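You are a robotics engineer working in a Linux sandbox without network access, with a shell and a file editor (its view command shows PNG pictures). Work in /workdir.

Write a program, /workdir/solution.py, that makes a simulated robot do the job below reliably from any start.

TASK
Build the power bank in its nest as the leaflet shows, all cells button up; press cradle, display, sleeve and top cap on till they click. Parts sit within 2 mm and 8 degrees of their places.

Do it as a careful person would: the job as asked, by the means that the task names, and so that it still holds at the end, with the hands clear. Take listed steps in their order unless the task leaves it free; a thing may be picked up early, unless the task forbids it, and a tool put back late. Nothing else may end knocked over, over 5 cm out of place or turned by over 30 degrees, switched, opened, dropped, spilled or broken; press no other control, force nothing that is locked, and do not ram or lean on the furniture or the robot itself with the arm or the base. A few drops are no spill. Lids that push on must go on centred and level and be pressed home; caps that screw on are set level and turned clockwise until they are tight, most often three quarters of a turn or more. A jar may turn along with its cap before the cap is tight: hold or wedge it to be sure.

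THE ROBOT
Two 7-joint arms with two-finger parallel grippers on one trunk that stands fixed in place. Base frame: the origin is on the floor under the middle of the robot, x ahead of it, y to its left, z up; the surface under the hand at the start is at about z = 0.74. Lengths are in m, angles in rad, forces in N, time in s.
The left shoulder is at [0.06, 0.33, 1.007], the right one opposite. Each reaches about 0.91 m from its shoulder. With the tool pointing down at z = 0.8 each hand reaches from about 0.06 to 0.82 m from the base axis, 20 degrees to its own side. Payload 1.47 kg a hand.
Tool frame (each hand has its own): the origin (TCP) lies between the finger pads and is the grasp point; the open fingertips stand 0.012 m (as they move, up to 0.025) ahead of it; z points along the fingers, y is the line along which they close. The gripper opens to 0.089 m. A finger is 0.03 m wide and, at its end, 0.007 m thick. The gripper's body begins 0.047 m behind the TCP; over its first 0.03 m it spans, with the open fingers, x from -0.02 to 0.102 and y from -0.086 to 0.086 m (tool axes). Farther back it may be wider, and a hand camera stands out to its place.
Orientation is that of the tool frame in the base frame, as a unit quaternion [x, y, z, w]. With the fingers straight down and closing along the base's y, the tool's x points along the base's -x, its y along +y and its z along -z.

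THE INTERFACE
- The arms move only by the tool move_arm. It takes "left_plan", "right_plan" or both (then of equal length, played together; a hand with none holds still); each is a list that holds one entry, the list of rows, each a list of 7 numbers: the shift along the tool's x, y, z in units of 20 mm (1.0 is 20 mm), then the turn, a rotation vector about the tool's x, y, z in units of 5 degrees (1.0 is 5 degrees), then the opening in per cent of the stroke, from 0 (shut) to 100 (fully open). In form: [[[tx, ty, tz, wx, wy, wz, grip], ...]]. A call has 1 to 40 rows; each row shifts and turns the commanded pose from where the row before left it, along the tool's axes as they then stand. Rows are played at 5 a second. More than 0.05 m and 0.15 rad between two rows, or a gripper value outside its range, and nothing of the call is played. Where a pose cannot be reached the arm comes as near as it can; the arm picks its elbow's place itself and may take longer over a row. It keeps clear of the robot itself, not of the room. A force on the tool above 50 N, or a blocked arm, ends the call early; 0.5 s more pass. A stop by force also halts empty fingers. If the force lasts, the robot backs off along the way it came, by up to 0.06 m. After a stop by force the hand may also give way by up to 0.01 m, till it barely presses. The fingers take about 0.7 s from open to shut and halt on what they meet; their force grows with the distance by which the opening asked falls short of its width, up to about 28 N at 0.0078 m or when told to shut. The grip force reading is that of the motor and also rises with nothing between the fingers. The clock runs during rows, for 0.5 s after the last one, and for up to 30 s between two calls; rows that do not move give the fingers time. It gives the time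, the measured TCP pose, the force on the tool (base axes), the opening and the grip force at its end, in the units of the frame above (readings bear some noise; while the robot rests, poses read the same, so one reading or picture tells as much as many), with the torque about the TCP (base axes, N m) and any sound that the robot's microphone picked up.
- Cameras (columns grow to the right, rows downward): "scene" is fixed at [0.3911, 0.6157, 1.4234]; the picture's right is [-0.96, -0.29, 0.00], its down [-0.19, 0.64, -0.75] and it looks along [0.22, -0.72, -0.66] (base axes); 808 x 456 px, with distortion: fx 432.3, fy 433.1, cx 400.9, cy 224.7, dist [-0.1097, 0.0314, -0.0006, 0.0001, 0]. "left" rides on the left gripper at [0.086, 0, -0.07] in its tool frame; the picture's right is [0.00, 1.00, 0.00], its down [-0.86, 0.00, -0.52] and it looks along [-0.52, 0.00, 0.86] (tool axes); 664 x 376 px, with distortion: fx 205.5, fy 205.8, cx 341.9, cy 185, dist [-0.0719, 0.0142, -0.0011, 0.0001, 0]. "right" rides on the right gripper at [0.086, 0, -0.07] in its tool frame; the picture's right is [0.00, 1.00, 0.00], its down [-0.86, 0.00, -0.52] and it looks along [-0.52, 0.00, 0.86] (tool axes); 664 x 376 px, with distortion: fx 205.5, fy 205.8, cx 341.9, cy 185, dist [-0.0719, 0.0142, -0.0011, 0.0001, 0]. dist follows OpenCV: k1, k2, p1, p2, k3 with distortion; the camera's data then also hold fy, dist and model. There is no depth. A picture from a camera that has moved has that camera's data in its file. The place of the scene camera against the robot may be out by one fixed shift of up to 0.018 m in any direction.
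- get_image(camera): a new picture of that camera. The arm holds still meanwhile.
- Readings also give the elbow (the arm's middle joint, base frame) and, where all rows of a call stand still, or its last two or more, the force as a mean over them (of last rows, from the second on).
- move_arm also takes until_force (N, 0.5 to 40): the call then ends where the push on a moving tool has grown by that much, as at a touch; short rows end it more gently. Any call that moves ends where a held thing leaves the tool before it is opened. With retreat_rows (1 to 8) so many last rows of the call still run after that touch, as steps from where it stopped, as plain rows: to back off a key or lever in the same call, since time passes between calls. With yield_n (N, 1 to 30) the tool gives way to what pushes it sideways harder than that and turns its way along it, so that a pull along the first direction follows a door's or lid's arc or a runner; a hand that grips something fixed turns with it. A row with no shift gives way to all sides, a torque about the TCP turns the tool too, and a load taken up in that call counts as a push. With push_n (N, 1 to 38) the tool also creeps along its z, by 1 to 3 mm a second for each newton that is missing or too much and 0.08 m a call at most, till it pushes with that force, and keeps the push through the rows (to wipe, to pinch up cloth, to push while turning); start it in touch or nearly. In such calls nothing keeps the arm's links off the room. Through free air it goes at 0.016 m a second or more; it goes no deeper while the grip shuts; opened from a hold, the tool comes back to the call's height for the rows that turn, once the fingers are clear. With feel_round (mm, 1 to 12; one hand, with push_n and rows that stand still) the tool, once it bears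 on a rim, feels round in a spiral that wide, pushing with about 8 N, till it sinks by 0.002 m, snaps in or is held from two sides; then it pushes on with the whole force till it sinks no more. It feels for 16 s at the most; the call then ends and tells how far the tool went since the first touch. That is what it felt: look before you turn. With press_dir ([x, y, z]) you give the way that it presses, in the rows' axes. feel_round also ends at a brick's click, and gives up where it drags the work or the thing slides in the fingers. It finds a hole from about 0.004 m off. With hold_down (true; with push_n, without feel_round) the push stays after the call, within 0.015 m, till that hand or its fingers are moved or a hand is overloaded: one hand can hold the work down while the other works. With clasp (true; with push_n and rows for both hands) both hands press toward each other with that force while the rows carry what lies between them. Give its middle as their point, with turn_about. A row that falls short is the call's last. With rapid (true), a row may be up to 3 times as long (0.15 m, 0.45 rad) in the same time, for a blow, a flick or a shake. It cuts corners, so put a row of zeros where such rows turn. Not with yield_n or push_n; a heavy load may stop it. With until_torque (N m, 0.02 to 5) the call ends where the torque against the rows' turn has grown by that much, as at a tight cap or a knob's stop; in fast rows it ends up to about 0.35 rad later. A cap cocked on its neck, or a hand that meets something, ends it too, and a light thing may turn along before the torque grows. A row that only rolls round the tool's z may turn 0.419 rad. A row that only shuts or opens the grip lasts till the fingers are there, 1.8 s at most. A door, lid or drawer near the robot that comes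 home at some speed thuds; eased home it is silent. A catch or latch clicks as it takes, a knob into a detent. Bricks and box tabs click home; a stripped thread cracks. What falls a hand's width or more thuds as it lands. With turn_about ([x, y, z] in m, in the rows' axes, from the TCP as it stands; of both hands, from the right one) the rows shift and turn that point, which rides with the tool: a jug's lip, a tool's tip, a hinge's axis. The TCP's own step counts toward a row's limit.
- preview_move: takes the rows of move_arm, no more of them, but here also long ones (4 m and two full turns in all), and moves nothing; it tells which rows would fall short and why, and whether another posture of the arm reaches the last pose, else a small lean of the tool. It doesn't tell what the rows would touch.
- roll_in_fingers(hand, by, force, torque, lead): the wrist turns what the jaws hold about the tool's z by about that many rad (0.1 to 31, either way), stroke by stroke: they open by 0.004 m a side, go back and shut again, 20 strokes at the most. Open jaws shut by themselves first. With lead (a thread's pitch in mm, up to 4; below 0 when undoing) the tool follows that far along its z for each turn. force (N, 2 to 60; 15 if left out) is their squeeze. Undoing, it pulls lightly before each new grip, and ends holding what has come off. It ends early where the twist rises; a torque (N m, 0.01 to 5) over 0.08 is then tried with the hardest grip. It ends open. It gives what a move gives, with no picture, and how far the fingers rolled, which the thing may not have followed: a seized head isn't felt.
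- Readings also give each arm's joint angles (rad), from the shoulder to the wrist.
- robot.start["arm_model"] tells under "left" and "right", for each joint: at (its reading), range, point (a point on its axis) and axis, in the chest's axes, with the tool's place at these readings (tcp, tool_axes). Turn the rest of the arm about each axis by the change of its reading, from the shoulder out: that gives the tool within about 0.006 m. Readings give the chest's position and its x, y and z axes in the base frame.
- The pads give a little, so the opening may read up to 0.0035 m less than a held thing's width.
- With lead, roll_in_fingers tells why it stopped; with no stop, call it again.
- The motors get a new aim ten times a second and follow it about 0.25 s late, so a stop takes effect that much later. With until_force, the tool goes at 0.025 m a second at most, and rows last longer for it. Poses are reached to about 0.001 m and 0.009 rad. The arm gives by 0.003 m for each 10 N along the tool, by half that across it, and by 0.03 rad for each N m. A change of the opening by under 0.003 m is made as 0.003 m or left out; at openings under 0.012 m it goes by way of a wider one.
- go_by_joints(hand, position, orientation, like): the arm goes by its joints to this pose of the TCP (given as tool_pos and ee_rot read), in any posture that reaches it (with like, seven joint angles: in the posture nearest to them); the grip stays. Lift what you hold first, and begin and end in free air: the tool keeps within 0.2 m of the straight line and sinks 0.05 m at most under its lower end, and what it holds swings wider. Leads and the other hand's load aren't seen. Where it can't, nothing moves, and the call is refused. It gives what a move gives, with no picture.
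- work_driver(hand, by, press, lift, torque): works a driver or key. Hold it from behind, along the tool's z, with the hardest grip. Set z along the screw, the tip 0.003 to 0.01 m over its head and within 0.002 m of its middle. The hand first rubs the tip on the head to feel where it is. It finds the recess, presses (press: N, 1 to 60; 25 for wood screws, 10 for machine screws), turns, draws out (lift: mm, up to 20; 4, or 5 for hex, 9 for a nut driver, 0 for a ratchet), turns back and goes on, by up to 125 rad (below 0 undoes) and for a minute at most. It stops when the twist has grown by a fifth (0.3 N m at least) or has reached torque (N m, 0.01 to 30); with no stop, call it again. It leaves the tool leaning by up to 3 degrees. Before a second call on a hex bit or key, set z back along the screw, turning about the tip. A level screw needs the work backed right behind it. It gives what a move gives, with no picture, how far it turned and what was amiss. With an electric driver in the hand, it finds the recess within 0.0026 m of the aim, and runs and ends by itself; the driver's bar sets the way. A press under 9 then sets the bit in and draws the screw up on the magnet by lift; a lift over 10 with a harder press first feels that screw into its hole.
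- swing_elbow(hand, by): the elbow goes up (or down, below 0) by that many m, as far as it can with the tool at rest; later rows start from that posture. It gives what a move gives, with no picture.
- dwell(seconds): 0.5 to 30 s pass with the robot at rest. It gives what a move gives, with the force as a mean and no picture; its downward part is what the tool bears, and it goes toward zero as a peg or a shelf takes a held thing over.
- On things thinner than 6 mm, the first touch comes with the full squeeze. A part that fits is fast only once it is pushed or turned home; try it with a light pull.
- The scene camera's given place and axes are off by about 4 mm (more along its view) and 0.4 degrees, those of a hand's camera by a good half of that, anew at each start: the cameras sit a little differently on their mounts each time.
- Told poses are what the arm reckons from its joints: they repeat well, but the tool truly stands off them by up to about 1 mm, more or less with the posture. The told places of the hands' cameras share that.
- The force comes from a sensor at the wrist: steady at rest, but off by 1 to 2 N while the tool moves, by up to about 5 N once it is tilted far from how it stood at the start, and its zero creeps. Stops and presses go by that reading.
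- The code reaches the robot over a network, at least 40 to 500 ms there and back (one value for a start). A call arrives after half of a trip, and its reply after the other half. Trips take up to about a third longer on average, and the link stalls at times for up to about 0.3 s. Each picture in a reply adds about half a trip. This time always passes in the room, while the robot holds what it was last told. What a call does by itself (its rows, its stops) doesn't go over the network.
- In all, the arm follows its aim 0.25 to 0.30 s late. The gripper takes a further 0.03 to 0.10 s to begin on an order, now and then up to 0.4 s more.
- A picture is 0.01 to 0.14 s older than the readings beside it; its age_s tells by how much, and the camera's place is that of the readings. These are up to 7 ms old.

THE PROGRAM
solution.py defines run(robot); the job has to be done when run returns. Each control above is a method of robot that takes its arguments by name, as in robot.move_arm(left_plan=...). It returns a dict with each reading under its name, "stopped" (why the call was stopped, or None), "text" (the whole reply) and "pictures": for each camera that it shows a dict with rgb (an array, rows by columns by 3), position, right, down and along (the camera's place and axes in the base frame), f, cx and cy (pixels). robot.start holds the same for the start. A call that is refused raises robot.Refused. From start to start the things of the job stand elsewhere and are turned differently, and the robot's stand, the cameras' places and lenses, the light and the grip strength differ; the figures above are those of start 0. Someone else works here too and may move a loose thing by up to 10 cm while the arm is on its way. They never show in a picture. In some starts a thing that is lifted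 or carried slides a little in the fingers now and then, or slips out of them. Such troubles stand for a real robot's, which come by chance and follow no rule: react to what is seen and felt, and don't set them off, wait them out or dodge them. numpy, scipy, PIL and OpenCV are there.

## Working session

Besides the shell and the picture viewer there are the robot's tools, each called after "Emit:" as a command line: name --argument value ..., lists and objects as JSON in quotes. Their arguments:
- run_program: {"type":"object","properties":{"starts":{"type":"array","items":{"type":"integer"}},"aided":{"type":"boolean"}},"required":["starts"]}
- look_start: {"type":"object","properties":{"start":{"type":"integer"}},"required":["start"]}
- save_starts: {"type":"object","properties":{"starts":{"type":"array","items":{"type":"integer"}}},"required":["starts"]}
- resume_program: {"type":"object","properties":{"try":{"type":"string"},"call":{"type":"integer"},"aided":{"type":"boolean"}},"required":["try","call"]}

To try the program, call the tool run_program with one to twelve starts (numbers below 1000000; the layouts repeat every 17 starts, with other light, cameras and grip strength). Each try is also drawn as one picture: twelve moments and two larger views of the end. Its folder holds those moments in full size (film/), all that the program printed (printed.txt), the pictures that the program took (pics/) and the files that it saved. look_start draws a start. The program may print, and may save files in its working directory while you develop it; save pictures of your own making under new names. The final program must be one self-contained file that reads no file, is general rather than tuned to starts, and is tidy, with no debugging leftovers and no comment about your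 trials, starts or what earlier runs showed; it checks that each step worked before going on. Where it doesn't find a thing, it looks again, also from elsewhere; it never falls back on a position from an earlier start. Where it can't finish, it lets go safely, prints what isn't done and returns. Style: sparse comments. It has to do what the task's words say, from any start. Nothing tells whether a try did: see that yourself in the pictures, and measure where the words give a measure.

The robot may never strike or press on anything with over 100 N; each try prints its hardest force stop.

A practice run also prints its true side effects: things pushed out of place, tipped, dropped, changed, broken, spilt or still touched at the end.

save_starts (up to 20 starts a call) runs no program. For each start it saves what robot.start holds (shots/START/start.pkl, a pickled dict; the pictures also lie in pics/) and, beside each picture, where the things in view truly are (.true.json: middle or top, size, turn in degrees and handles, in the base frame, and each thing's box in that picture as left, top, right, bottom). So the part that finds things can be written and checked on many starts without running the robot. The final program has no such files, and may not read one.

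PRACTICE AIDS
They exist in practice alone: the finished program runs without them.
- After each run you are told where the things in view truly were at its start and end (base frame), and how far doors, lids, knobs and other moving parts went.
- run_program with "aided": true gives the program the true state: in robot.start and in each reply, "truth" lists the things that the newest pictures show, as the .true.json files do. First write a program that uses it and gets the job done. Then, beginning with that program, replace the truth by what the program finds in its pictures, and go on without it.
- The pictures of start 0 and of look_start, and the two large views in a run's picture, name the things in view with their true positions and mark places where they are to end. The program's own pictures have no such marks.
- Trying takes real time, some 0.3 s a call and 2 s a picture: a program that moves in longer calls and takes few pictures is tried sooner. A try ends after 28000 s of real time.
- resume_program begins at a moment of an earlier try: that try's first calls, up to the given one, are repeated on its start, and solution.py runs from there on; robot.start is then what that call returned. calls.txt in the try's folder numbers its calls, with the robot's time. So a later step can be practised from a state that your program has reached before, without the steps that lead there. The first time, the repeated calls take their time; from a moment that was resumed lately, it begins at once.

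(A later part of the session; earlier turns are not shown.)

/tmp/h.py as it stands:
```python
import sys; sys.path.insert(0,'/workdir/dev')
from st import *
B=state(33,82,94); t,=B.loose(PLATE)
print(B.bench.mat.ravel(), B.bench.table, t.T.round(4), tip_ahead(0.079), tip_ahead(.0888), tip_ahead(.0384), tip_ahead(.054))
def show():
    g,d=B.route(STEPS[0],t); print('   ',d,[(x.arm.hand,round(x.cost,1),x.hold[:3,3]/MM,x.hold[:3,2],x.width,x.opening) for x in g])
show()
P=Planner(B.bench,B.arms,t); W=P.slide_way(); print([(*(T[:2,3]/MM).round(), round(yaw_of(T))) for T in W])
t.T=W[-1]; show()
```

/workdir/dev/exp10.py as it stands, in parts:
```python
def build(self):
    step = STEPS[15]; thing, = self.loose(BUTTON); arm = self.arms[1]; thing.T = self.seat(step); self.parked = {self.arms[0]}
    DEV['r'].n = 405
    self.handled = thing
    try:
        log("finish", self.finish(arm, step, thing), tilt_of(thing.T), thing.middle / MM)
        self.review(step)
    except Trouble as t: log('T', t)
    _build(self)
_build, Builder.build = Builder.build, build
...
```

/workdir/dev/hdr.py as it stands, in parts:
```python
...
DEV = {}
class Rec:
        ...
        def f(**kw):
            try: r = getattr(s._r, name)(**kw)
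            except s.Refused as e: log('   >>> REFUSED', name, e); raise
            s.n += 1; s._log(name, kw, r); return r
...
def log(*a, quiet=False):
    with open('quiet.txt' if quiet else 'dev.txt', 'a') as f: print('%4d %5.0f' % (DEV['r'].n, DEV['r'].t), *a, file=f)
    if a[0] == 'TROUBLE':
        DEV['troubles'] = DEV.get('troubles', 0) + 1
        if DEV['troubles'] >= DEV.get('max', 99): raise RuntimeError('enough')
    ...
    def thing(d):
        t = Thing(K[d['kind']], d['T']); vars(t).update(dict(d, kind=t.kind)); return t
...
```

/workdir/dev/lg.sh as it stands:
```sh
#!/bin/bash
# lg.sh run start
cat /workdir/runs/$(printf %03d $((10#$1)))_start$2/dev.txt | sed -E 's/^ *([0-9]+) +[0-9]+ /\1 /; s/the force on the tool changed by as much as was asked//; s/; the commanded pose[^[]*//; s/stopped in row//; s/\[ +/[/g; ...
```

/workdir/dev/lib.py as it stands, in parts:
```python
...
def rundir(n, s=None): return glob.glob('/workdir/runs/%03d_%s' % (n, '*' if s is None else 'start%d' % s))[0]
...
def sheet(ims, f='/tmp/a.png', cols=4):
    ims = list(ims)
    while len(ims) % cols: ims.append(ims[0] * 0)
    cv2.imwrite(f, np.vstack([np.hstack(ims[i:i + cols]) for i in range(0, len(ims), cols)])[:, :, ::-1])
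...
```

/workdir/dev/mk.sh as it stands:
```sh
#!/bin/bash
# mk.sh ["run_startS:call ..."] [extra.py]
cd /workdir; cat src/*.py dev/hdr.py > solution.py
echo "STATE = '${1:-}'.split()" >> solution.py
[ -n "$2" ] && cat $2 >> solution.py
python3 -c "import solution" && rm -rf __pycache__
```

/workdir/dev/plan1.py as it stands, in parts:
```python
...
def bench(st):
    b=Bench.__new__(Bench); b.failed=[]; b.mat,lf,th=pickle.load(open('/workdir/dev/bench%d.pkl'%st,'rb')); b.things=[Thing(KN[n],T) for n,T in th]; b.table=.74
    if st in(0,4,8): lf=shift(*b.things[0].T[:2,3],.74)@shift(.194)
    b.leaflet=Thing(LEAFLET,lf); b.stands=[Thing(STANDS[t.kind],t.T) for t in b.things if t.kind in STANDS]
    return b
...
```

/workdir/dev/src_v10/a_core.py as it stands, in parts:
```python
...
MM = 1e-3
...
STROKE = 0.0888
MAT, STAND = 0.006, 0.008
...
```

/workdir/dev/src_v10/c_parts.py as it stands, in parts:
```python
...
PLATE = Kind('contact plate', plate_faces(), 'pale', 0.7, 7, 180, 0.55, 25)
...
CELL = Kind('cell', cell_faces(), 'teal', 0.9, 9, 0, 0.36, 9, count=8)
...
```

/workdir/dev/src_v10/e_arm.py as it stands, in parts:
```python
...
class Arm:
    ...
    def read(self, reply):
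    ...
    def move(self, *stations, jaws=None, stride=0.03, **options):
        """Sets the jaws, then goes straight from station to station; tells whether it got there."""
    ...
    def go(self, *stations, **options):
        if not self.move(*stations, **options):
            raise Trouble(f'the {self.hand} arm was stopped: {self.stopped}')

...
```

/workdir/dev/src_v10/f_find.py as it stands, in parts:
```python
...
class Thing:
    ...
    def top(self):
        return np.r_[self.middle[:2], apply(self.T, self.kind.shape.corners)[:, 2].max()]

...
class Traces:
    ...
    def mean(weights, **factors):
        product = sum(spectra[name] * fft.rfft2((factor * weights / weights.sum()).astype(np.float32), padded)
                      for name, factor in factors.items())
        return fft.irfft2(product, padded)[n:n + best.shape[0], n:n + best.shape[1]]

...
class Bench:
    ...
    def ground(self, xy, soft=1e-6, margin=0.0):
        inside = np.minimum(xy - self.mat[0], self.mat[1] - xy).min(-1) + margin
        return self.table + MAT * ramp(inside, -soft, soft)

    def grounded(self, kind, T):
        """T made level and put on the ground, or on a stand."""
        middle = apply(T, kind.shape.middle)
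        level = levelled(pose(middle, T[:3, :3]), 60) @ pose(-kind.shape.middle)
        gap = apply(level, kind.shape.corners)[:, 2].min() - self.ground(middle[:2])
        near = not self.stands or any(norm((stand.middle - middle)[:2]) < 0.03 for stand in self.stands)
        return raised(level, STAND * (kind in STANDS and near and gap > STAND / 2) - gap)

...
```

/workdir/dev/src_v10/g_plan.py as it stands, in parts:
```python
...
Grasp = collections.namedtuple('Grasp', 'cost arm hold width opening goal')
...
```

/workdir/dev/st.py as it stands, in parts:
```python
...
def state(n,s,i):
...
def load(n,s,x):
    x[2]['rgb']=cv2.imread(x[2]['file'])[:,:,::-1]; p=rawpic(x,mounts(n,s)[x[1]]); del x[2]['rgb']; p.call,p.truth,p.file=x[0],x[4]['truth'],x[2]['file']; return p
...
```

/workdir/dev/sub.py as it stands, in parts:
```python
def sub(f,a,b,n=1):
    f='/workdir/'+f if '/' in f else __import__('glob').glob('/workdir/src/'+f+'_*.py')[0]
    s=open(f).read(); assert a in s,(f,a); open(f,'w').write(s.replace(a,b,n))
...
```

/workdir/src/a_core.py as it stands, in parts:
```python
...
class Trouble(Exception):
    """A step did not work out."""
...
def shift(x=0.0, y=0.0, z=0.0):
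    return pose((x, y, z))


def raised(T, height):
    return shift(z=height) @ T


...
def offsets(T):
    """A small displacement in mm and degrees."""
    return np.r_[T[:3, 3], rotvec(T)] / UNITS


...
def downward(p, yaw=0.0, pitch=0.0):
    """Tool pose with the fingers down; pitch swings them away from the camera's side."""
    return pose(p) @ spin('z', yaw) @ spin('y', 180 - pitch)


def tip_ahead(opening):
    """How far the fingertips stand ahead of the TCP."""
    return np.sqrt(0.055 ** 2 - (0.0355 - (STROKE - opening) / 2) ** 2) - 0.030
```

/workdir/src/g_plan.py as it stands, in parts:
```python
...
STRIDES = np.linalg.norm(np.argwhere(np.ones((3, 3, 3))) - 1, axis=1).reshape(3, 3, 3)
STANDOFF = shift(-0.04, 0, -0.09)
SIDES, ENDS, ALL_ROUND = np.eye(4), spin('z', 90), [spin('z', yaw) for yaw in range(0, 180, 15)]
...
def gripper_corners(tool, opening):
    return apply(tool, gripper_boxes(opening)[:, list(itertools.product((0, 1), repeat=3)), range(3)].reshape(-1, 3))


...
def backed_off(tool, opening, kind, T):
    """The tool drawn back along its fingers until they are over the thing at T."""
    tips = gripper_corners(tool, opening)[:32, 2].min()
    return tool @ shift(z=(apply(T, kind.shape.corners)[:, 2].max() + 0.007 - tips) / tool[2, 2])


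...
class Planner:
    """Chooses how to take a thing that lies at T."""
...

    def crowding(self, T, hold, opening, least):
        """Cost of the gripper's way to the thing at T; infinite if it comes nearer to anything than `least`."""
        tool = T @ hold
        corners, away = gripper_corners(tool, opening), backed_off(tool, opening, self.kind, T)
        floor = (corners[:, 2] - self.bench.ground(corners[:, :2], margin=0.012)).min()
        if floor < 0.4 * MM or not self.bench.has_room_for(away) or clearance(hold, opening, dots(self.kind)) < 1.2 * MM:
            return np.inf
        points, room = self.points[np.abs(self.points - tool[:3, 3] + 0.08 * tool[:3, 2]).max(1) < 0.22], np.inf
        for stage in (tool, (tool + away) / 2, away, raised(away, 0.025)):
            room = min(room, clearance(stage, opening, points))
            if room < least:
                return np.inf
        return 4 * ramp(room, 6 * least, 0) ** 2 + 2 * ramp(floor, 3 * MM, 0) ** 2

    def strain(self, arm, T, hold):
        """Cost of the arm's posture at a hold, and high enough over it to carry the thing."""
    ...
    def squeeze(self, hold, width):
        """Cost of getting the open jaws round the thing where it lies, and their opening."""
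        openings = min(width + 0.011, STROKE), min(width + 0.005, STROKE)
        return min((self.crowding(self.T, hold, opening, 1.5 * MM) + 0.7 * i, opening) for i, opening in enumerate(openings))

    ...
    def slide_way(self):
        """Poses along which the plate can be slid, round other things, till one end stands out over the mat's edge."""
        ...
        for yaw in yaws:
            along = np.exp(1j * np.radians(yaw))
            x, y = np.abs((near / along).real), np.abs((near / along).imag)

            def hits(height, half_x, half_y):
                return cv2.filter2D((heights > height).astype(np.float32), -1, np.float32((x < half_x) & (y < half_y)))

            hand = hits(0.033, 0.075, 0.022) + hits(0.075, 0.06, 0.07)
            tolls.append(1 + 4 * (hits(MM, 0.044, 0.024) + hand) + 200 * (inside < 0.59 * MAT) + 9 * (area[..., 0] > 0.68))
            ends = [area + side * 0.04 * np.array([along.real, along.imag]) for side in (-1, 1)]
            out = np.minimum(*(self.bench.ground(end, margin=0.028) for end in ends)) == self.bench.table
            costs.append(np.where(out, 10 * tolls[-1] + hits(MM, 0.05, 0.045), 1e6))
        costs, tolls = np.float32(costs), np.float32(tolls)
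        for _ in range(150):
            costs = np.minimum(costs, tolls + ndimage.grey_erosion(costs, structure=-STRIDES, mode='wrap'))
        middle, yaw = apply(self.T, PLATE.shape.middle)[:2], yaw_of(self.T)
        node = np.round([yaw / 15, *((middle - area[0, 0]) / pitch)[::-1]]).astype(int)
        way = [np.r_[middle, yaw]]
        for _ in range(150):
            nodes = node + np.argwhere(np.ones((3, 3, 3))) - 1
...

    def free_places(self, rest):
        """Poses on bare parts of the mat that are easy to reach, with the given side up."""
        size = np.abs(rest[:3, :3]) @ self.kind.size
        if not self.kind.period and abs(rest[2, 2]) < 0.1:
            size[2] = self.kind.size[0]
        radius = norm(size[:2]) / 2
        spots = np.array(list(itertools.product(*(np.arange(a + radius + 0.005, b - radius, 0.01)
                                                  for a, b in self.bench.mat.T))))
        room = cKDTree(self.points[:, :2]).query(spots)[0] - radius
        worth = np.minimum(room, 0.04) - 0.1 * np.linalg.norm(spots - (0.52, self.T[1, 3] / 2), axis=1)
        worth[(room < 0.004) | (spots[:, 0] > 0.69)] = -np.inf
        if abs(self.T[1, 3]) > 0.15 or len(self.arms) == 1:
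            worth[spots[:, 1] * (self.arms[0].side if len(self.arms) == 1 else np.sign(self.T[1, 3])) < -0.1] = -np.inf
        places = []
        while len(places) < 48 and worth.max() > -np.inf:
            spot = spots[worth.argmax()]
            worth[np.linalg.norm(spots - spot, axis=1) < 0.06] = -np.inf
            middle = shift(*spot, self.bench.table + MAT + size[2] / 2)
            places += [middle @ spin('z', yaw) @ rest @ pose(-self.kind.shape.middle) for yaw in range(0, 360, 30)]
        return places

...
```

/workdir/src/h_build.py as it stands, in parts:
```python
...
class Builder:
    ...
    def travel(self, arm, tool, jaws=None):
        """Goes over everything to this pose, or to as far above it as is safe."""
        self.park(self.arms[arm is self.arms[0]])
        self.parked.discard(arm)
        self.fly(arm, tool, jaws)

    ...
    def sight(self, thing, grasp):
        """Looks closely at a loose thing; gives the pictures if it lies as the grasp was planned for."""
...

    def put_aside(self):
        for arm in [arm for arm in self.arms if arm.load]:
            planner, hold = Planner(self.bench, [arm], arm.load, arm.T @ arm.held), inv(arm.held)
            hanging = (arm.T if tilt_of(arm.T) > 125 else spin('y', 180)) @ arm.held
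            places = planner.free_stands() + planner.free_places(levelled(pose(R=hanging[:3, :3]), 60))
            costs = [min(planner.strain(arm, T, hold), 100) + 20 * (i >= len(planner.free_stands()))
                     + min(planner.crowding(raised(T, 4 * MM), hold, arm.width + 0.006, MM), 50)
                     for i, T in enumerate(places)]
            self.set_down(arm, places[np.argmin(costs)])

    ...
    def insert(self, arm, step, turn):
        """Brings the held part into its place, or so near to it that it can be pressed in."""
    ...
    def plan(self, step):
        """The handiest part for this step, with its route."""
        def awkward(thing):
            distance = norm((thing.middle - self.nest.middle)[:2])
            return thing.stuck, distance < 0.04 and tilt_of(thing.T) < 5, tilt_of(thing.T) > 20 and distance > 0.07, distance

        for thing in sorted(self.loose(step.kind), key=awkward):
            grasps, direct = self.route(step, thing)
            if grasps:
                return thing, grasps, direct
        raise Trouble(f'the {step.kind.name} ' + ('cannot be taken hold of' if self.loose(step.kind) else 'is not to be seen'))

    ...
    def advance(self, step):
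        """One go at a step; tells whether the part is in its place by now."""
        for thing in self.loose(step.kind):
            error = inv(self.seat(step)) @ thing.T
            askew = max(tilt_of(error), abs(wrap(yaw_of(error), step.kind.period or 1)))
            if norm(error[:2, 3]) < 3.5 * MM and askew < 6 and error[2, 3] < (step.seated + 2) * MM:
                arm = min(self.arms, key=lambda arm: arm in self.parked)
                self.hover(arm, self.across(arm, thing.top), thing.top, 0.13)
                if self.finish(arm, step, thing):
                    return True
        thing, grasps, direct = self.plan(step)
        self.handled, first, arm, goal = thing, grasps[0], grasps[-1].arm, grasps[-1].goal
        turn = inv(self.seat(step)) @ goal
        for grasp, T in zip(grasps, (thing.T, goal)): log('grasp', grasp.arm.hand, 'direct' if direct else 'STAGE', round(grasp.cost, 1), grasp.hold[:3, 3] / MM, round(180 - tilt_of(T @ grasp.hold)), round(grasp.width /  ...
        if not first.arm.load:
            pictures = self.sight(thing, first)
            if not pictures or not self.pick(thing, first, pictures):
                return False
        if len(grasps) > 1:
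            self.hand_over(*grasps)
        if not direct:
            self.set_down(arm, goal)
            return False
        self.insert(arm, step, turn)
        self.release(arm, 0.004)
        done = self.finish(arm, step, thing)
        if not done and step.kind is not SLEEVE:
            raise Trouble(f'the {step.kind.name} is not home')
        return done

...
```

```bash
cd /workdir; cat dev/sub.py; python3 - <<'E'
import sys; sys.path.insert(0,'/workdir/dev')
from sub import *
sub('g','''        corners, away = gripper_corners(tool, opening), backed_off(tool, opening, self.kind, T)
        floor = (corners[:, 2] - self.bench.ground(corners[:, :2], margin=0.012)).min()
''','''        floor, away = self.over_ground(tool, opening), backed_off(tool, opening, self.kind, T)
''')
sub('g','''    def crowding(self, T, hold, opening, least):''','''    def over_ground(self, tool, opening):
        corners = gripper_corners(tool, opening)
        return (corners[:, 2] - self.bench.ground(corners[:, :2], margin=0.012)).min()

    def crowding(self, T, hold, opening, least):''')
sub('g','''        openings = min(width + 0.011, STROKE), min(width + 0.005, STROKE)
''','''        if self.over_ground(self.T @ hold, width) < -MM:
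            return np.inf, STROKE
        openings = min(width + 0.011, STROKE), min(width + 0.005, STROKE)
''')
sub('g','''            costs.append(np.where(out, 10''','''            costs.append(np.where(out & (yaw % 90 == 0), 10''')
E
python3 /tmp/h.py; python3 /tmp/g.py
```

```text
def sub(f,a,b,n=1):
    f='/workdir/'+f if '/' in f else __import__('glob').glob('/workdir/src/'+f+'_*.py')[0]
    s=open(f).read(); assert a in s,(f,a); open(f,'w').write(s.replace(a,b,n))
def between(f,a,b,new):
    f='/workdir/'+f if '/' in f else __import__('glob').glob('/workdir/src/'+f+'_*.py')[0]
    s=open(f).read(); i=s.index(a); j=s.index(b,i) if b else len(s); open(f,'w').write(s[:i]+new+s[j:])
[ 0.448 -0.372  0.738  0.304] 0.7402829461502042 [[-0.055  0.998 -0.018  0.528]
 [-0.997 -0.054  0.061  0.062]
 [ 0.06   0.021  0.998  0.748]
 [ 0.     0.     0.     1.   ]] 0.0157016411083891 0.01200892762258994 0.024026937725545768 0.02193640341802655
    False []
[(np.float64(528.0), np.float64(63.0), -93), (np.float64(524.0), np.float64(60.0), -106), (np.float64(520.0), np.float64(56.0), -120), (np.float64(516.0), np.float64(52.0), -130), (np.float64(512.0), np.float64(48.0), -140), (np.float64(508.0), np.float64(44.0), -145), (np.float64(504.0), np.float64(40.0), -150), (np.float64(500.0), np.float64(36.0), -150), (np.float64(496.0), np.float64(33.0), -150), (np.float64(492.0), np.float64(33.0), -155), (np.float64(488.0), np.float64(33.0), -165), (np.float64(484.0), np.float64(33.0), -175), (np.float64(480.0), np.float64(32.0), -180), (np.float64(476.0), np.float64(32.0), -180), (np.float64(472.0), np.float64(32.0), -180), (np.float64(468.0), np.float64(31.0), -180), (np.float64(464.0), np.float64(28.0), -180), (np.float64(460.0), np.float64(24.0), -180), (np.float64(456.0), np.float64(20.0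), -180)]
    True [('right', np.float64(8.1), array([12.102,  0.   , 23.561]), array([-0.174,  0.   , -0.985]), np.float64(0.0384), np.float64(0.0494))]
82 19 1.8 [ 0.448 -0.372  0.738  0.304] [0.456 0.02 ] -180.0
    True [('right', np.float64(8.1), array([12.102,  0.   , 23.561]))]
105 6 1.7 [ 0.442 -0.372  0.738  0.302] [0.452 0.044] -180.0
    True [('left', np.float64(8.0), array([12.102,  0.   , 23.561]))]
108 14 1.7 [ 0.442 -0.274  0.738  0.402] [0.452 0.132] 0.0
    False []
110 27 1.7 [ 0.492 -0.372  0.788  0.302] [0.5   0.156] 0.0
    True [('left', np.float64(7.6), array([-12.102,   0.   ,  23.561]))]
111 9 1.7 [ 0.442 -0.372  0.738  0.304] [0.452 0.016] 0.0
    True [('right', np.float64(8.0), array([-12.102,   0.   ,  23.561]))]
113 11 1.7 [ 0.442 -0.372  0.738  0.302] [0.452 0.044] 0.0
    False []
114 11 1.7 [ 0.442 -0.322  0.738  0.352] [0.452 0.068] 0.0
    True [('left', np.float64(7.8), array([-12.102,   0.   ,  23.561]))]
115 20 1.6 [ 0.492 -0.422  0.788  0.254] [ 0.5   -0.032] 0.0
    True [('right', np.float64(7.7), array([-12.102,   0.   ,  23.561]))]
```

```bash
cd /workdir; ls shots | head -30 | tr '\n' ' '; ls shots/0 shots/0/pics; python3 - <<'E'
import json,glob
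d=json.load(open(glob.glob('/workdir/shots/0/pics/*scene*.true.json')[0]))
for t in (d if isinstance(d,list) else d.get('things',d)): print(t if 'mat' in str(t) else t.get('name'))
E
cat > /tmp/h2.py <<'E'
import sys; sys.path.insert(0,'/workdir/dev')
from st import *
for n,ss in ((46,range(105,117)),(42,range(93,105)),(33,[82])):
  for s in ss:
    st=min(int(f.split('state')[-1][:-4]) for f in glob.glob(rundir(n,s)+'/state*'))
    B=state(n,s,st); print(s,s%17,B.bench.mat.ravel(),np.diff(B.bench.mat,axis=0),B.bench.mat.mean(0).round(4))
E
python3 /tmp/h2.py
```

```text
0 1 10 11 12 13 14 15 16 2 3 4 5 6 7 8 9 shots/0:
pics
start.pkl

shots/0/pics:
000_left.json
000_left.png
000_left.true.json
000_right.json
000_right.png
000_right.true.json
000_scene.json
000_scene.png
000_scene.true.json
contact plate
lithium cell
lithium cell
lithium cell
lithium cell
lithium cell
lithium cell
lithium cell
lithium cell
cell spacer
contact bar
contact bar
charging board
power button cap
cell cradle
charge display
105 3 [ 0.442 -0.372  0.738  0.302] [[0.296 0.674]] [ 0.59  -0.035]
106 4 [ 0.492 -0.422  0.788  0.252] [[0.296 0.674]] [ 0.64  -0.085]
107 5 [ 0.442 -0.322  0.738  0.352] [[0.296 0.674]] [0.59  0.015]
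108 6 [ 0.442 -0.274  0.738  0.402] [[0.296 0.676]] [0.59  0.064]
109 7 [ 0.442 -0.272  0.738  0.402] [[0.296 0.674]] [0.59  0.065]
110 8 [ 0.492 -0.372  0.788  0.302] [[0.296 0.674]] [ 0.64  -0.035]
111 9 [ 0.442 -0.372  0.738  0.304] [[0.296 0.676]] [ 0.59  -0.034]
112 10 [ 0.442 -0.322  0.738  0.352] [[0.296 0.674]] [0.59  0.015]
113 11 [ 0.442 -0.372  0.738  0.302] [[0.296 0.674]] [ 0.59  -0.035]
114 12 [ 0.442 -0.322  0.738  0.352] [[0.296 0.674]] [0.59  0.015]
115 13 [ 0.492 -0.422  0.788  0.254] [[0.296 0.676]] [ 0.64  -0.084]
116 14 [ 0.442 -0.374  0.738  0.302] [[0.296 0.676]] [ 0.59  -0.036]
93 8 [ 0.492 -0.372  0.788  0.302] [[0.296 0.674]] [ 0.64  -0.035]
94 9 [ 0.442 -0.374  0.738  0.302] [[0.296 0.676]] [ 0.59  -0.036]
95 10 [ 0.444 -0.322  0.738  0.352] [[0.294 0.674]] [0.591 0.015]
96 11 [ 0.442 -0.374  0.736  0.304] [[0.294 0.678]] [ 0.589 -0.035]
97 12 [ 0.442 -0.324  0.738  0.354] [[0.296 0.678]] [0.59  0.015]
98 13 [ 0.492 -0.422  0.788  0.252] [[0.296 0.674]] [ 0.64  -0.085]
99 14 [ 0.442 -0.372  0.738  0.304] [[0.296 0.676]] [ 0.59  -0.034]
100 15 [ 0.442 -0.274  0.738  0.402] [[0.296 0.676]] [0.59  0.064]
101 16 [ 0.492 -0.274  0.788  0.404] [[0.296 0.678]] [0.64  0.065]
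102 0 [ 0.492 -0.372  0.788  0.302] [[0.296 0.674]] [ 0.64  -0.035]
103 1 [ 0.442 -0.324  0.738  0.354] [[0.296 0.678]] [0.59  0.015]
104 2 [ 0.442 -0.324  0.738  0.354] [[0.296 0.678]] [0.59  0.015]
82 14 [ 0.448 -0.372  0.738  0.304] [[0.29  0.676]] [ 0.593 -0.034]
```

```bash
cd /workdir; python3 - <<'E'
import sys; sys.path.insert(0,'/workdir/dev')
from sub import *
sub('g','inside < 0.59 * MAT','inside < 0.54 * MAT')
sub('g','margin=0.028','margin=0.033')
sub('g','''    def free_places(self, rest):''','''    def slide(self):
        """A hold with the fingertips on the plate's outer pads, and the way along which it is slid."""
        way, holds = self.slide_way(), [downward((0, 0, PLATE.size[2] + tip_ahead(PADS)), yaw) for yaw in (90, 270)]
        grasps = [Grasp(sum(self.strain(arm, T, hold) for T in way), arm, hold, PADS, PADS, way[-1])
                  for arm in self.arms for hold in holds]
        return min(grasps, key=lambda grasp: grasp.cost), way

    def free_places(self, rest):''')
sub('g','STANDOFF = shift','PADS = 0.054\nSTANDOFF = shift')
sub('h','''    def put_aside(self):''','''    def slide(self, thing):
        """Slides the plate, which is too thin to be taken off the mat, till its end stands out over the mat's edge."""
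        grasp, way = Planner(self.bench, self.arms, thing).slide()
        arm, before = grasp.arm, thing.middle
        log('SLIDE', arm.hand, round(grasp.cost, 1), len(way), way[-1][:2, 3] / MM)
        if grasp.cost == np.inf or np.abs(thing.T[2, :2]).max() > 0.4 or before[2] < self.bench.table + MAT - MM:
            raise Trouble(f'the {thing.kind.name} cannot be taken hold of')
        if self.sight(thing, grasp._replace(hold=inv(thing.T) @ way[0] @ grasp.hold)):
            tool = shift(*(thing.middle - before)[:2]) @ way[0] @ grasp.hold
            self.travel(arm, tool)
            arm.go(raised(tool, thing.top[2] - way[0][2, 3] + 0.004))
            arm.move(raised(tool, -0.003), stride=2 * MM, until_force=2)
            log('  on it', offsets(inv(tool) @ arm.T), arm.force)
            arm.move(*(raised(T @ grasp.hold, arm.aim[2, 3] - tool[2, 3]) for T in way), push_n=4)
            log('  slid', offsets(inv(way[-1] @ grasp.hold) @ arm.T), arm.force, arm.stopped)
            thing.T = self.bench.grounded(thing.kind, arm.T @ inv(tool) @ thing.T)
            arm.go(raised(arm.T, 0.02))

    def put_aside(self):''')
sub('h','''            if grasps:
                return thing, grasps, direct''','''            if grasps or step.kind is PLATE:
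                return thing, grasps, direct''')
sub('h','''        self.handled, first, arm, goal = thing, grasps[0], grasps[-1].arm, grasps[-1].goal
''','''        self.handled = thing
        if not grasps:
            self.slide(thing)
            return False
        first, arm, goal = grasps[0], grasps[-1].arm, grasps[-1].goal
''')
E
python3 /tmp/g.py; cat dev/max2.py; cat > dev/exp11.py <<'E'
DEV['max'] = 3
_adv = Builder.advance
def advance(self, step):
    self.bench.mat[0, 0] = 0.442
    if step.kind is CELL: raise RuntimeError('enough')
    return _adv(self, step)
Builder.advance = advance
E
dev/mk.sh "033_start82:94" dev/exp11.py
```

```text
82 20 1.8 [ 0.448 -0.372  0.738  0.304] [0.452 0.02 ] -180.0
    True [('right', np.float64(7.4), array([ 8.042,  0.   , 23.572]))]
105 9 1.7 [ 0.442 -0.372  0.738  0.302] [0.448 0.044] 0.0
    True [('left', np.float64(7.3), array([-8.042,  0.   , 23.572]))]
108 15 1.7 [ 0.442 -0.274  0.738  0.402] [0.448 0.132] 0.0
    False []
110 28 1.7 [ 0.492 -0.372  0.788  0.302] [0.496 0.148] 0.0
    True [('left', np.float64(6.9), array([-8.042,  0.   , 23.572]))]
111 10 1.7 [ 0.442 -0.372  0.738  0.304] [0.448 0.016] 0.0
    True [('right', np.float64(7.4), array([-8.042,  0.   , 23.572]))]
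113 25 1.7 [ 0.442 -0.372  0.738  0.302] [0.448 0.156] -180.0
    True [('left', np.float64(6.9), array([ 8.042,  0.   , 23.572]))]
114 12 1.7 [ 0.442 -0.322  0.738  0.352] [0.448 0.068] 0.0
    True [('left', np.float64(7.1), array([-8.042,  0.   , 23.572]))]
115 20 1.7 [ 0.492 -0.422  0.788  0.254] [ 0.496 -0.032] 0.0
    True [('right', np.float64(7.1), array([-8.042,  0.   , 23.572]))]
DEV['max'] = 2
```

Emit:
resume_program --try "033_start82" --call 94

```text
start 82: the program ran to its end; ended at 526 s after 156 calls; force stops 0; side effects: none; picture: runs/047_start82/film.png
truly, at the start (base frame, m): contact plate middle [0.495, 0.095, 0.755], turned -90.0 degrees; lithium cell middle [0.734, 0.079, 0.778], turned -127.0 degrees; lithium cell middle [0.725, -0.051, 0.778], turned 130.0 degrees; lithium cell middle [0.58, -0.126, 0.778], turned 54.0 degrees; lithium cell middle [0.7, -0.343, 0.778], turned -163.0 degrees; lithium cell middle [0.622, -0.258, 0.778], turned -154.0 degrees; lithium cell middle [0.718, -0.104, 0.778], turned 72.0 degrees; lithium cell middle [0.636, 0.022, 0.778], turned -157.0 degrees; lithium cell middle [0.754, -0.324, 0.772], turned 111.0 degrees; cell spacer middle [0.634, -0.055, 0.756], turned 89.0 degrees; contact bar middle [0.485, 0.22, 0.758], turned -90.0 degrees; contact bar middle [0.53, 0.22, 0.758], turned -90.0 degrees; charging board middle [0.6, 0.22, 0.76], turned -90.0 degrees; power button cap middle [0.581, 0.159, 0.751], turned -46.0 degrees; cell cradle middle [0.57, 0.095, 0.76], turned -90.0 degrees; charge display middle [0.579, 0.302, 0.751], turned -42.0 degrees
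truly, at the end (base frame, m): contact plate middle [0.469, 0.007, 0.747], turned -150.0 degrees; lithium cell middle [0.734, 0.079, 0.778], turned -127.0 degrees; lithium cell middle [0.725, -0.051, 0.778], turned 130.0 degrees; lithium cell middle [0.7, -0.343, 0.778], turned -163.0 degrees; lithium cell middle [0.718, -0.104, 0.778], turned 72.0 degrees; lithium cell middle [0.636, 0.022, 0.778], turned -157.0 degrees; cell spacer middle [0.634, -0.055, 0.756], turned 89.0 degrees; contact bar middle [0.485, 0.22, 0.758], turned -90.0 degrees; contact bar middle [0.53, 0.22, 0.758], turned -90.0 degrees; charging board middle [0.6, 0.22, 0.76], turned -90.0 degrees; power button cap middle [0.581, 0.159, 0.751], turned -46.0 degrees; cell cradle middle [0.577, 0.094, 0.76], turned -89.0 degrees; charge display middle [0.579, 0.302, 0.751], turned -42.0 degrees; metal sleeve middle [0.455, -0.175, 0.769], turned 88.0 degrees
the contact plate is not where it was seen; looking again
the contact plate was missed; looking again
the contact plate was missed; looking again
stopped: RuntimeError('enough')
not done: contact plate, cradle, cell, cell, cell, cell, cell, cell, cell, cell, spacer, contact bar, contact bar, charging board, display, button, sleeve, top cap
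```

View /tmp/a.png

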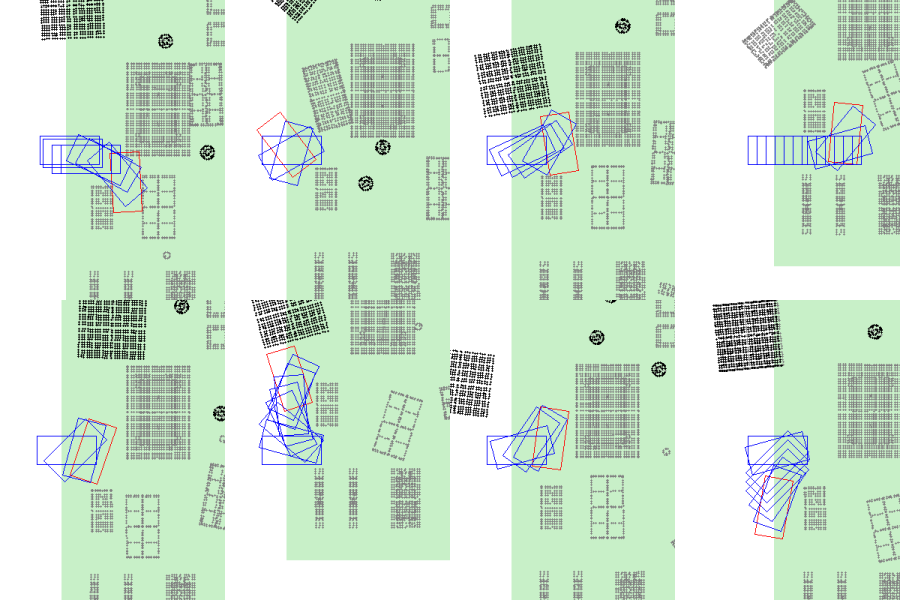

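```bash
cd /workdir; W=170 dev/lg.sh 47 82; ls runs/047_start82/pics | tr '\n' ' '; grep -n "push_n" runs/047_start82/calls.txt | cut -c1-300; python3 - <<'E'
import sys; sys.path.insert(0,'/workdir/dev')
from st import *
for c,name,kw,r in read(rundir(47,82)):
    if 'push_n' in kw: print(c,len(list(kw.values())[0][0]),r['text'][:900])
E
```

```text
94 == STEP 0 contact plate cpu 0
94 SLIDE left 9.1 21 [448. 20.]
99 sight contact plate 0.71 [0.1 -0.11 -0.01 -0.63 1.4 -0.03] [527.57 62.46 749.61] 2.1 2
102 on it [0.13 -0.1 -3.68 0. 0.11 -0.17] [0.2 -0.1 0.4]
103 slid [0.31 1.08 2.12 0.32 -0.16 -0.16] [-0.5 0.9 2.8] 
104 == STEP 0 contact plate cpu 6
104 grasp right direct 7.4 [8.04 0. 23.57] 10 38
113 sight contact plate 0.34 [-9.44 0.99 -0.04 -0.23 0.43 -3.86] [456.48 18.78 748.] 0.5 2
113 TROUBLE the contact plate is not where it was seen
145 HUNT contact plate True 0.74 [511.98 41.98 748.05] 0 [512. 41.64 748.03] 0.0
145 == STEP 0 contact plate cpu 33
145 SLIDE left 7.5 17 [448. 16.]
148 sight contact plate 0.74 [0.17 0.42 0.04 -0. 0. 0.11] [512.22 41.24 748.08] 0.0 1
151 on it [-0.16 -0.19 0.12 -0.11 0.04 0.03] [-0.5 0.1 0.5]
152 slid [-0.39 0.18 2.02 -0. -0.16 -0.16] [1.4 1.7 4.4] 
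153 == STEP 0 contact plate cpu 38
153 grasp right direct 7.4 [8.04 0. 23.57] 10 38
161 sight contact plate 0.43 [-6.9 -1.43 0.16 0.88 1.46 -1.7] [454.67 17.95 748.19] 1.7 2
161 == STEP 0 contact plate cpu 40
161 grasp right direct 9.2 [16.16 0. 23.55] 10 38
165 sight contact plate 0.44 [-3.13 -12.58 -0.1 0.01 -0.46 0.38] [458.17 30.42 748.09] 0.5 2
165 == STEP 0 contact plate cpu 42
165 grasp left direct 9.9 [20.22 0. 23.54] 10 38
172 sight contact plate 0.49 [-0.52 -0.33 -0.85 -0.03 -2.68 -0.71] [458.76 30.74 747.24] 2.7 2
174 last look 0.62 [-0.32 -0.12 -0. -0.02 -0.03 -0.37]
179 gripped 29.2 [-0.45 -0.36 -1.11] [-2.1 1.2 6.]
180 TROUBLE the contact plate was missed
215 HUNT contact plate True 0.69 [485. 15.07 748.21] 1 [485.13 14.89 748.03] 0.0
221 HUNT cradle True 0.68 [576.95 94.32 760.33] 180 [576.98 94.32 760.28] 0.0
221 == STEP 0 contact plate cpu 76
221 SLIDE left 4.6 10 [448. 16.]
226 sight contact plate 0.72 [0.07 0.06 -0.62 -1.15 0.72 0.03] [485.13 14.75 747.41] 1.4 2
229 on it [0.56 -0.02 0.42 0.11 -0.05 0.1] [0.2 0.1 0.5]
230 slid [-0.59 -0.82 2.32 0.41 -0.24 -0.16] [1.7 1.4 2.9] 
231 == STEP 0 contact plate cpu 81
231 grasp right direct 9.0 [12.1 0. 23.56] 10 38
240 sight contact plate 0.46 [2.16 -1.03 0.13 1.02 -1.12 -6.41] [446.87 17.75 748.16] 1.5 2
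242 last look 0.56 [-0.93 -0. -0. 0.03 -0.03 -0.09]
246 gripped 30.0 [0.24 1.56 -2.12] [-2.4 -3.9 8.1]
247 TROUBLE the contact plate was missed
247 Traceback (most recent call last):
 File "solution.py", line 2244, in build
 if self.advance(step):
 ~~~~~~~~~~~~^^^^^^
 File "solution.py", line 2336, in advance
 return _adv(self, step)
 File "solution.py", line 2217, in advance
 if not pictures or not self.pick(thing, first, pictures):
 ~~~~~~~~~^^^^^^^^^^^^^^^^^^^^^^^^
 File "solution.py", line 1960, in pick
 raise Trouble(f'the {kind.name} was missed')
<run_path>.Trouble: the contact plate was missed

During handling of the above exception, another exception occurred:

Traceback (most recent call last):
 File "solution.py", line 2256, in run
 action()
 ~~~~~~^^
 File "solution.py", line 2248, in build
 log('TROUBLE', trouble)
 ~~~^^^^^^^^^^^^^^^^^^^^
 File "solution.py", line 2288, in log
 if DEV['troubles'] >= DEV.get('max', 99): raise RuntimeError('enough')
 ^^^^^^^^^^^^^^^^^^^^^^^^^^^^
RuntimeError: enough

250 END cpu 82
117_left.json 117_left.png 121_left.json 121_left.png 123_left.json 123_left.png 136_right.json 136_right.png 139_right.json 139_right.png 142_right.json 142_right.png 145_right.json 145_right.png 149_right.json 149_right.png 152_right.json 152_right.png 158_left.json 158_left.png 161_left.json 161_left.png 164_left.json 164_left.png 167_left.json 167_left.png 171_left.json 171_left.png 174_left.json 174_left.png 178_left.json 178_left.png 190_right.json 190_right.png 192_right.json 192_right.png 194_right.json 194_right.png 196_right.json 196_right.png 202_left.json 202_left.png 204_left.json 204_left.png 206_left.json 206_left.png 217_left.json 217_left.png 220_left.json 220_left.png 223_left.json 223_left.png 226_left.json 226_left.png 232_right.json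 232_right.png 235_right.json 235_right.png 238_right.json 238_right.png 241_right.json 241_right.png 247_left.json 247_left.png 250_left.json 250_left.png 254_left.json 254_left.png 257_left.json 257_left.png 260_left.json 260_left.png 262_left.json 262_left.png 274_right.json 274_right.png 277_right.json 277_right.png 279_right.json 279_right.png 103 28 t: 222.1
left_tool_pos: [0.4466, 0.0201, 0.769]
left_ee_rot: [0.708, -0.706, 0.001, -0.003]
left_contact_force: [-0.5, 0.9, 2.8]
left_ft_torque: [-0.02, -0.08, 0.03]
left_opening: 0.054
left_grip_force: 0.9
left_joint angles: [0.368, 0.422, 0.309, 2.142, -0.229, 0.606, -0.73]
left_elbow: [0.209, 0.2551, 1.2541]
right_tool_pos: [0.2697, -0.4197, 1.0201]
right_ee_rot: [0.767, 0.642, 0.002, -0.002]
right_contact_force: [-0.5, 0.3, 0.0]
right_ft_torque: [-0.06, -0.07, 0.0]
right_opening: 0.0888
right_grip_force: 0.0
right_joint angles: [-0.389, -0.899, -0.014, 2.588, -0.007, 1.454, -1.792]
right_elbow: [-0.1218, -0.2559, 1.23]
left joints allow a turn about the tool's z of: [2.793, -4.712]
chest position: [-0.0, -0.0001, 1.0072]
chest axes: [[1.0, 0.0, 0.0001], [0.0, 1.0, 0.0], [-0.0001, 0.0, 1.0]]
152 24 t: 327.2
left_tool_pos: [0.4475, 0.0168, 0.7691]
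left_ee_rot: [0.708, -0.706, -0.001, -0.001]
left_contact_force: [1.4, 1.7, 4.4]
left_ft_torque: [-0.02, -0.13, 0.05]
left_opening: 0.0544
left_grip_force: 1.3
left_joint angles: [0.487, 0.419, 0.194, 2.129, -0.14, 0.607, -0.789]
left_elbow: [0.202, 0.243, 1.2541]
right_tool_pos: [0.27, -0.42, 1.02]
right_ee_rot: [0.767, 0.641, 0.0, 0.0]
right_contact_force: [-0.5, -0.1, -0.2]
right_ft_torque: [0.0, -0.07, -0.01]
right_opening: 0.0888
right_grip_force: 0.0
right_joint angles: [-0.389, -0.899, -0.009, 2.588, -0.007, 1.452, -1.787]
right_elbow: [-0.122, -0.256, 1.2299]
left joints allow a turn about the tool's z of: [2.793, -4.712]
chest position: [0.0001, -0.0001, 1.0072]
chest axes: [[1.0, 0.0, 0.0], [0.0, 1.0, 0.0], [0.0, 0.0, 1.0]]
230 15 t: 494.2
left_tool_pos: [0.4485, 0.017, 0.7688]
left_ee_rot: [0.708, -0.706, 0.001, -0.004]
left_contact_force: [1.7, 1.4, 2.9]
left_ft_torque: [0.03, -0.09, 0.04]
left_opening: 0.0544
left_grip_force: 1.9
left_joint angles: [0.525, 0.415, 0.155, 2.133, -0.124, 0.599, -0.799]
left_elbow: [0.199, 0.24, 1.254]
right_tool_pos: [0.2698, -0.4198, 1.0201]
right_ee_rot: [0.765, 0.644, 0.001, -0.002]
right_contact_force: [-0.4, 0.0, -0.1]
right_ft_torque: [-0.01, -0.09, -0.02]
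right_opening: 0.0888
right_grip_force: 0.1
right_joint angles: [-0.389, -0.899, -0.014, 2.588, -0.007, 1.454, -1.794]
right_elbow: [-0.1219, -0.256, 1.2309]
left joints allow a turn about the tool's z of: [2.793, -4.712]
chest position: [-0.0, -0.0001, 1.0072]
chest axes: [[1.0, 0.0, 0.0001], [0.0, 1.0, 0.0], [-0.0001, 0.0, 1.0]]
```

```bash
cd /workdir; ls runs/047_start82/film; python3 - <<'E'
import sys; sys.path.insert(0,'/workdir/dev')
from st import *
d=rundir(47,82)
ims=[cv2.imread(d+'/pics/%s.png'%n)[:,:,::-1][20:330,150:530] for n in ('121_left','123_left','139_right','202_left','204_left','279_right')]
sheet(ims)
E
```

```text
00_0s.png
01_17s.png
02_40s.png
03_89s.png
04_112s.png
05_132s.png
06_186s.png
07_222s.png
08_297s.png
09_355s.png
10_464s.png
11_526s.png
```

View /tmp/a.png

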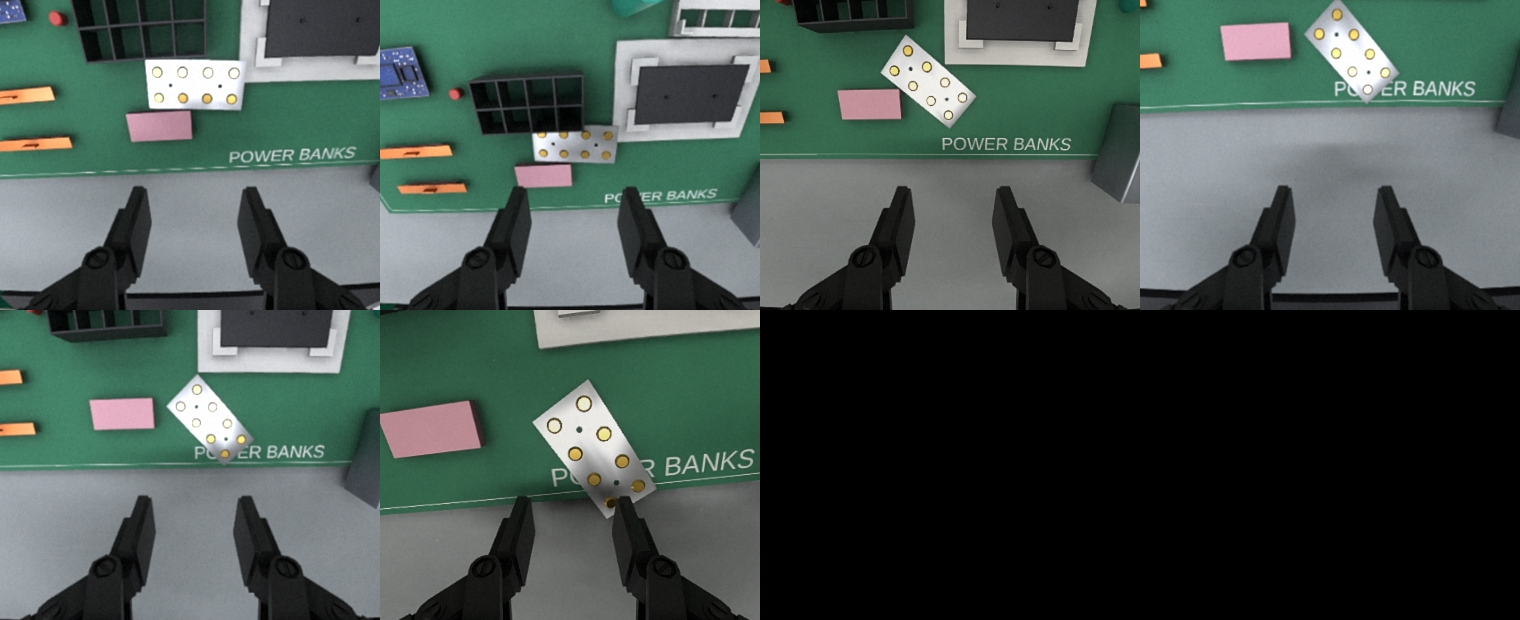

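```bash
cd /workdir; ls runs | tail -22 | tr '\n' ' '; ls dev; for r in 43 44; do W=170 dev/lg.sh $r 82 | head -50; done; cat dev/exp10.py
```

```text
042_start94 042_start95 042_start96 042_start97 042_start98 042_start99 043_start93 044_start93 045_start93 046_start105 046_start106 046_start107 046_start108 046_start109 046_start110 046_start111 046_start112 046_start113 046_start114 046_start115 046_start116 047_start82 __pycache__
an1.py
an2.py
an3.py
an4.py
an5.py
arm0.py
base0.py
bench0.pkl
bench1.pkl
bench10.pkl
bench11.pkl
bench12.pkl
bench13.pkl
bench14.pkl
bench15.pkl
bench16.pkl
bench2.pkl
bench3.pkl
bench4.pkl
bench5.pkl
bench6.pkl
bench7.pkl
bench8.pkl
bench9.pkl
cal1.py
cal2.py
cal3.py
cal4.py
calls.py
cases.py
clean.py
clean_v8.py
clicks.py
col1.py
compl.py
cont.py
det.py
det2.py
det3.py
exp1.py
exp10.py
exp11.py
exp2.py
exp3.py
exp4.py
exp5.py
exp6.py
exp7.py
exp8.py
exp9.py
fall.py
fall0
fall2.py
fall3.py
first.py
flake.py
geo.py
hdr.py
inh.py
ins.py
lag.py
last.sh
leaf.py
lg.sh
lib.py
lying_button.pkl
max10.py
max2.py
max4.py
max7.py
mk.sh
mosaic.py
nov.py
obs.py
param_parts.py
param_parts2.py
plan1.py
plan2.py
plan3.py
real.py
rec.py
resight.py
show.py
sliplist.py
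slips.py
src_v1
src_v10
src_v2
src_v3
src_v4
src_v5
src_v6
src_v7
src_v8
src_v9
st.py
steps.sh
sub.py
top.py
tr.py
trk.py
truth.py
tune2.py
verify.py
why.py
def build(self):
    step = STEPS[15]; thing, = self.loose(BUTTON); arm = self.arms[1]; thing.T = self.seat(step); self.parked = {self.arms[0]}
    DEV['r'].n = 405
    self.handled = thing
    try:
        log("finish", self.finish(arm, step, thing), tilt_of(thing.T), thing.middle / MM)
        self.review(step)
    except Trouble as t: log('T', t)
    _build(self)
_build, Builder.build = Builder.build, build
STEPS[16:] = []cat: /workdir/runs/043_start82/dev.txt: No such file or directory
cat: /workdir/runs/044_start82/dev.txt: No such file or directory
```

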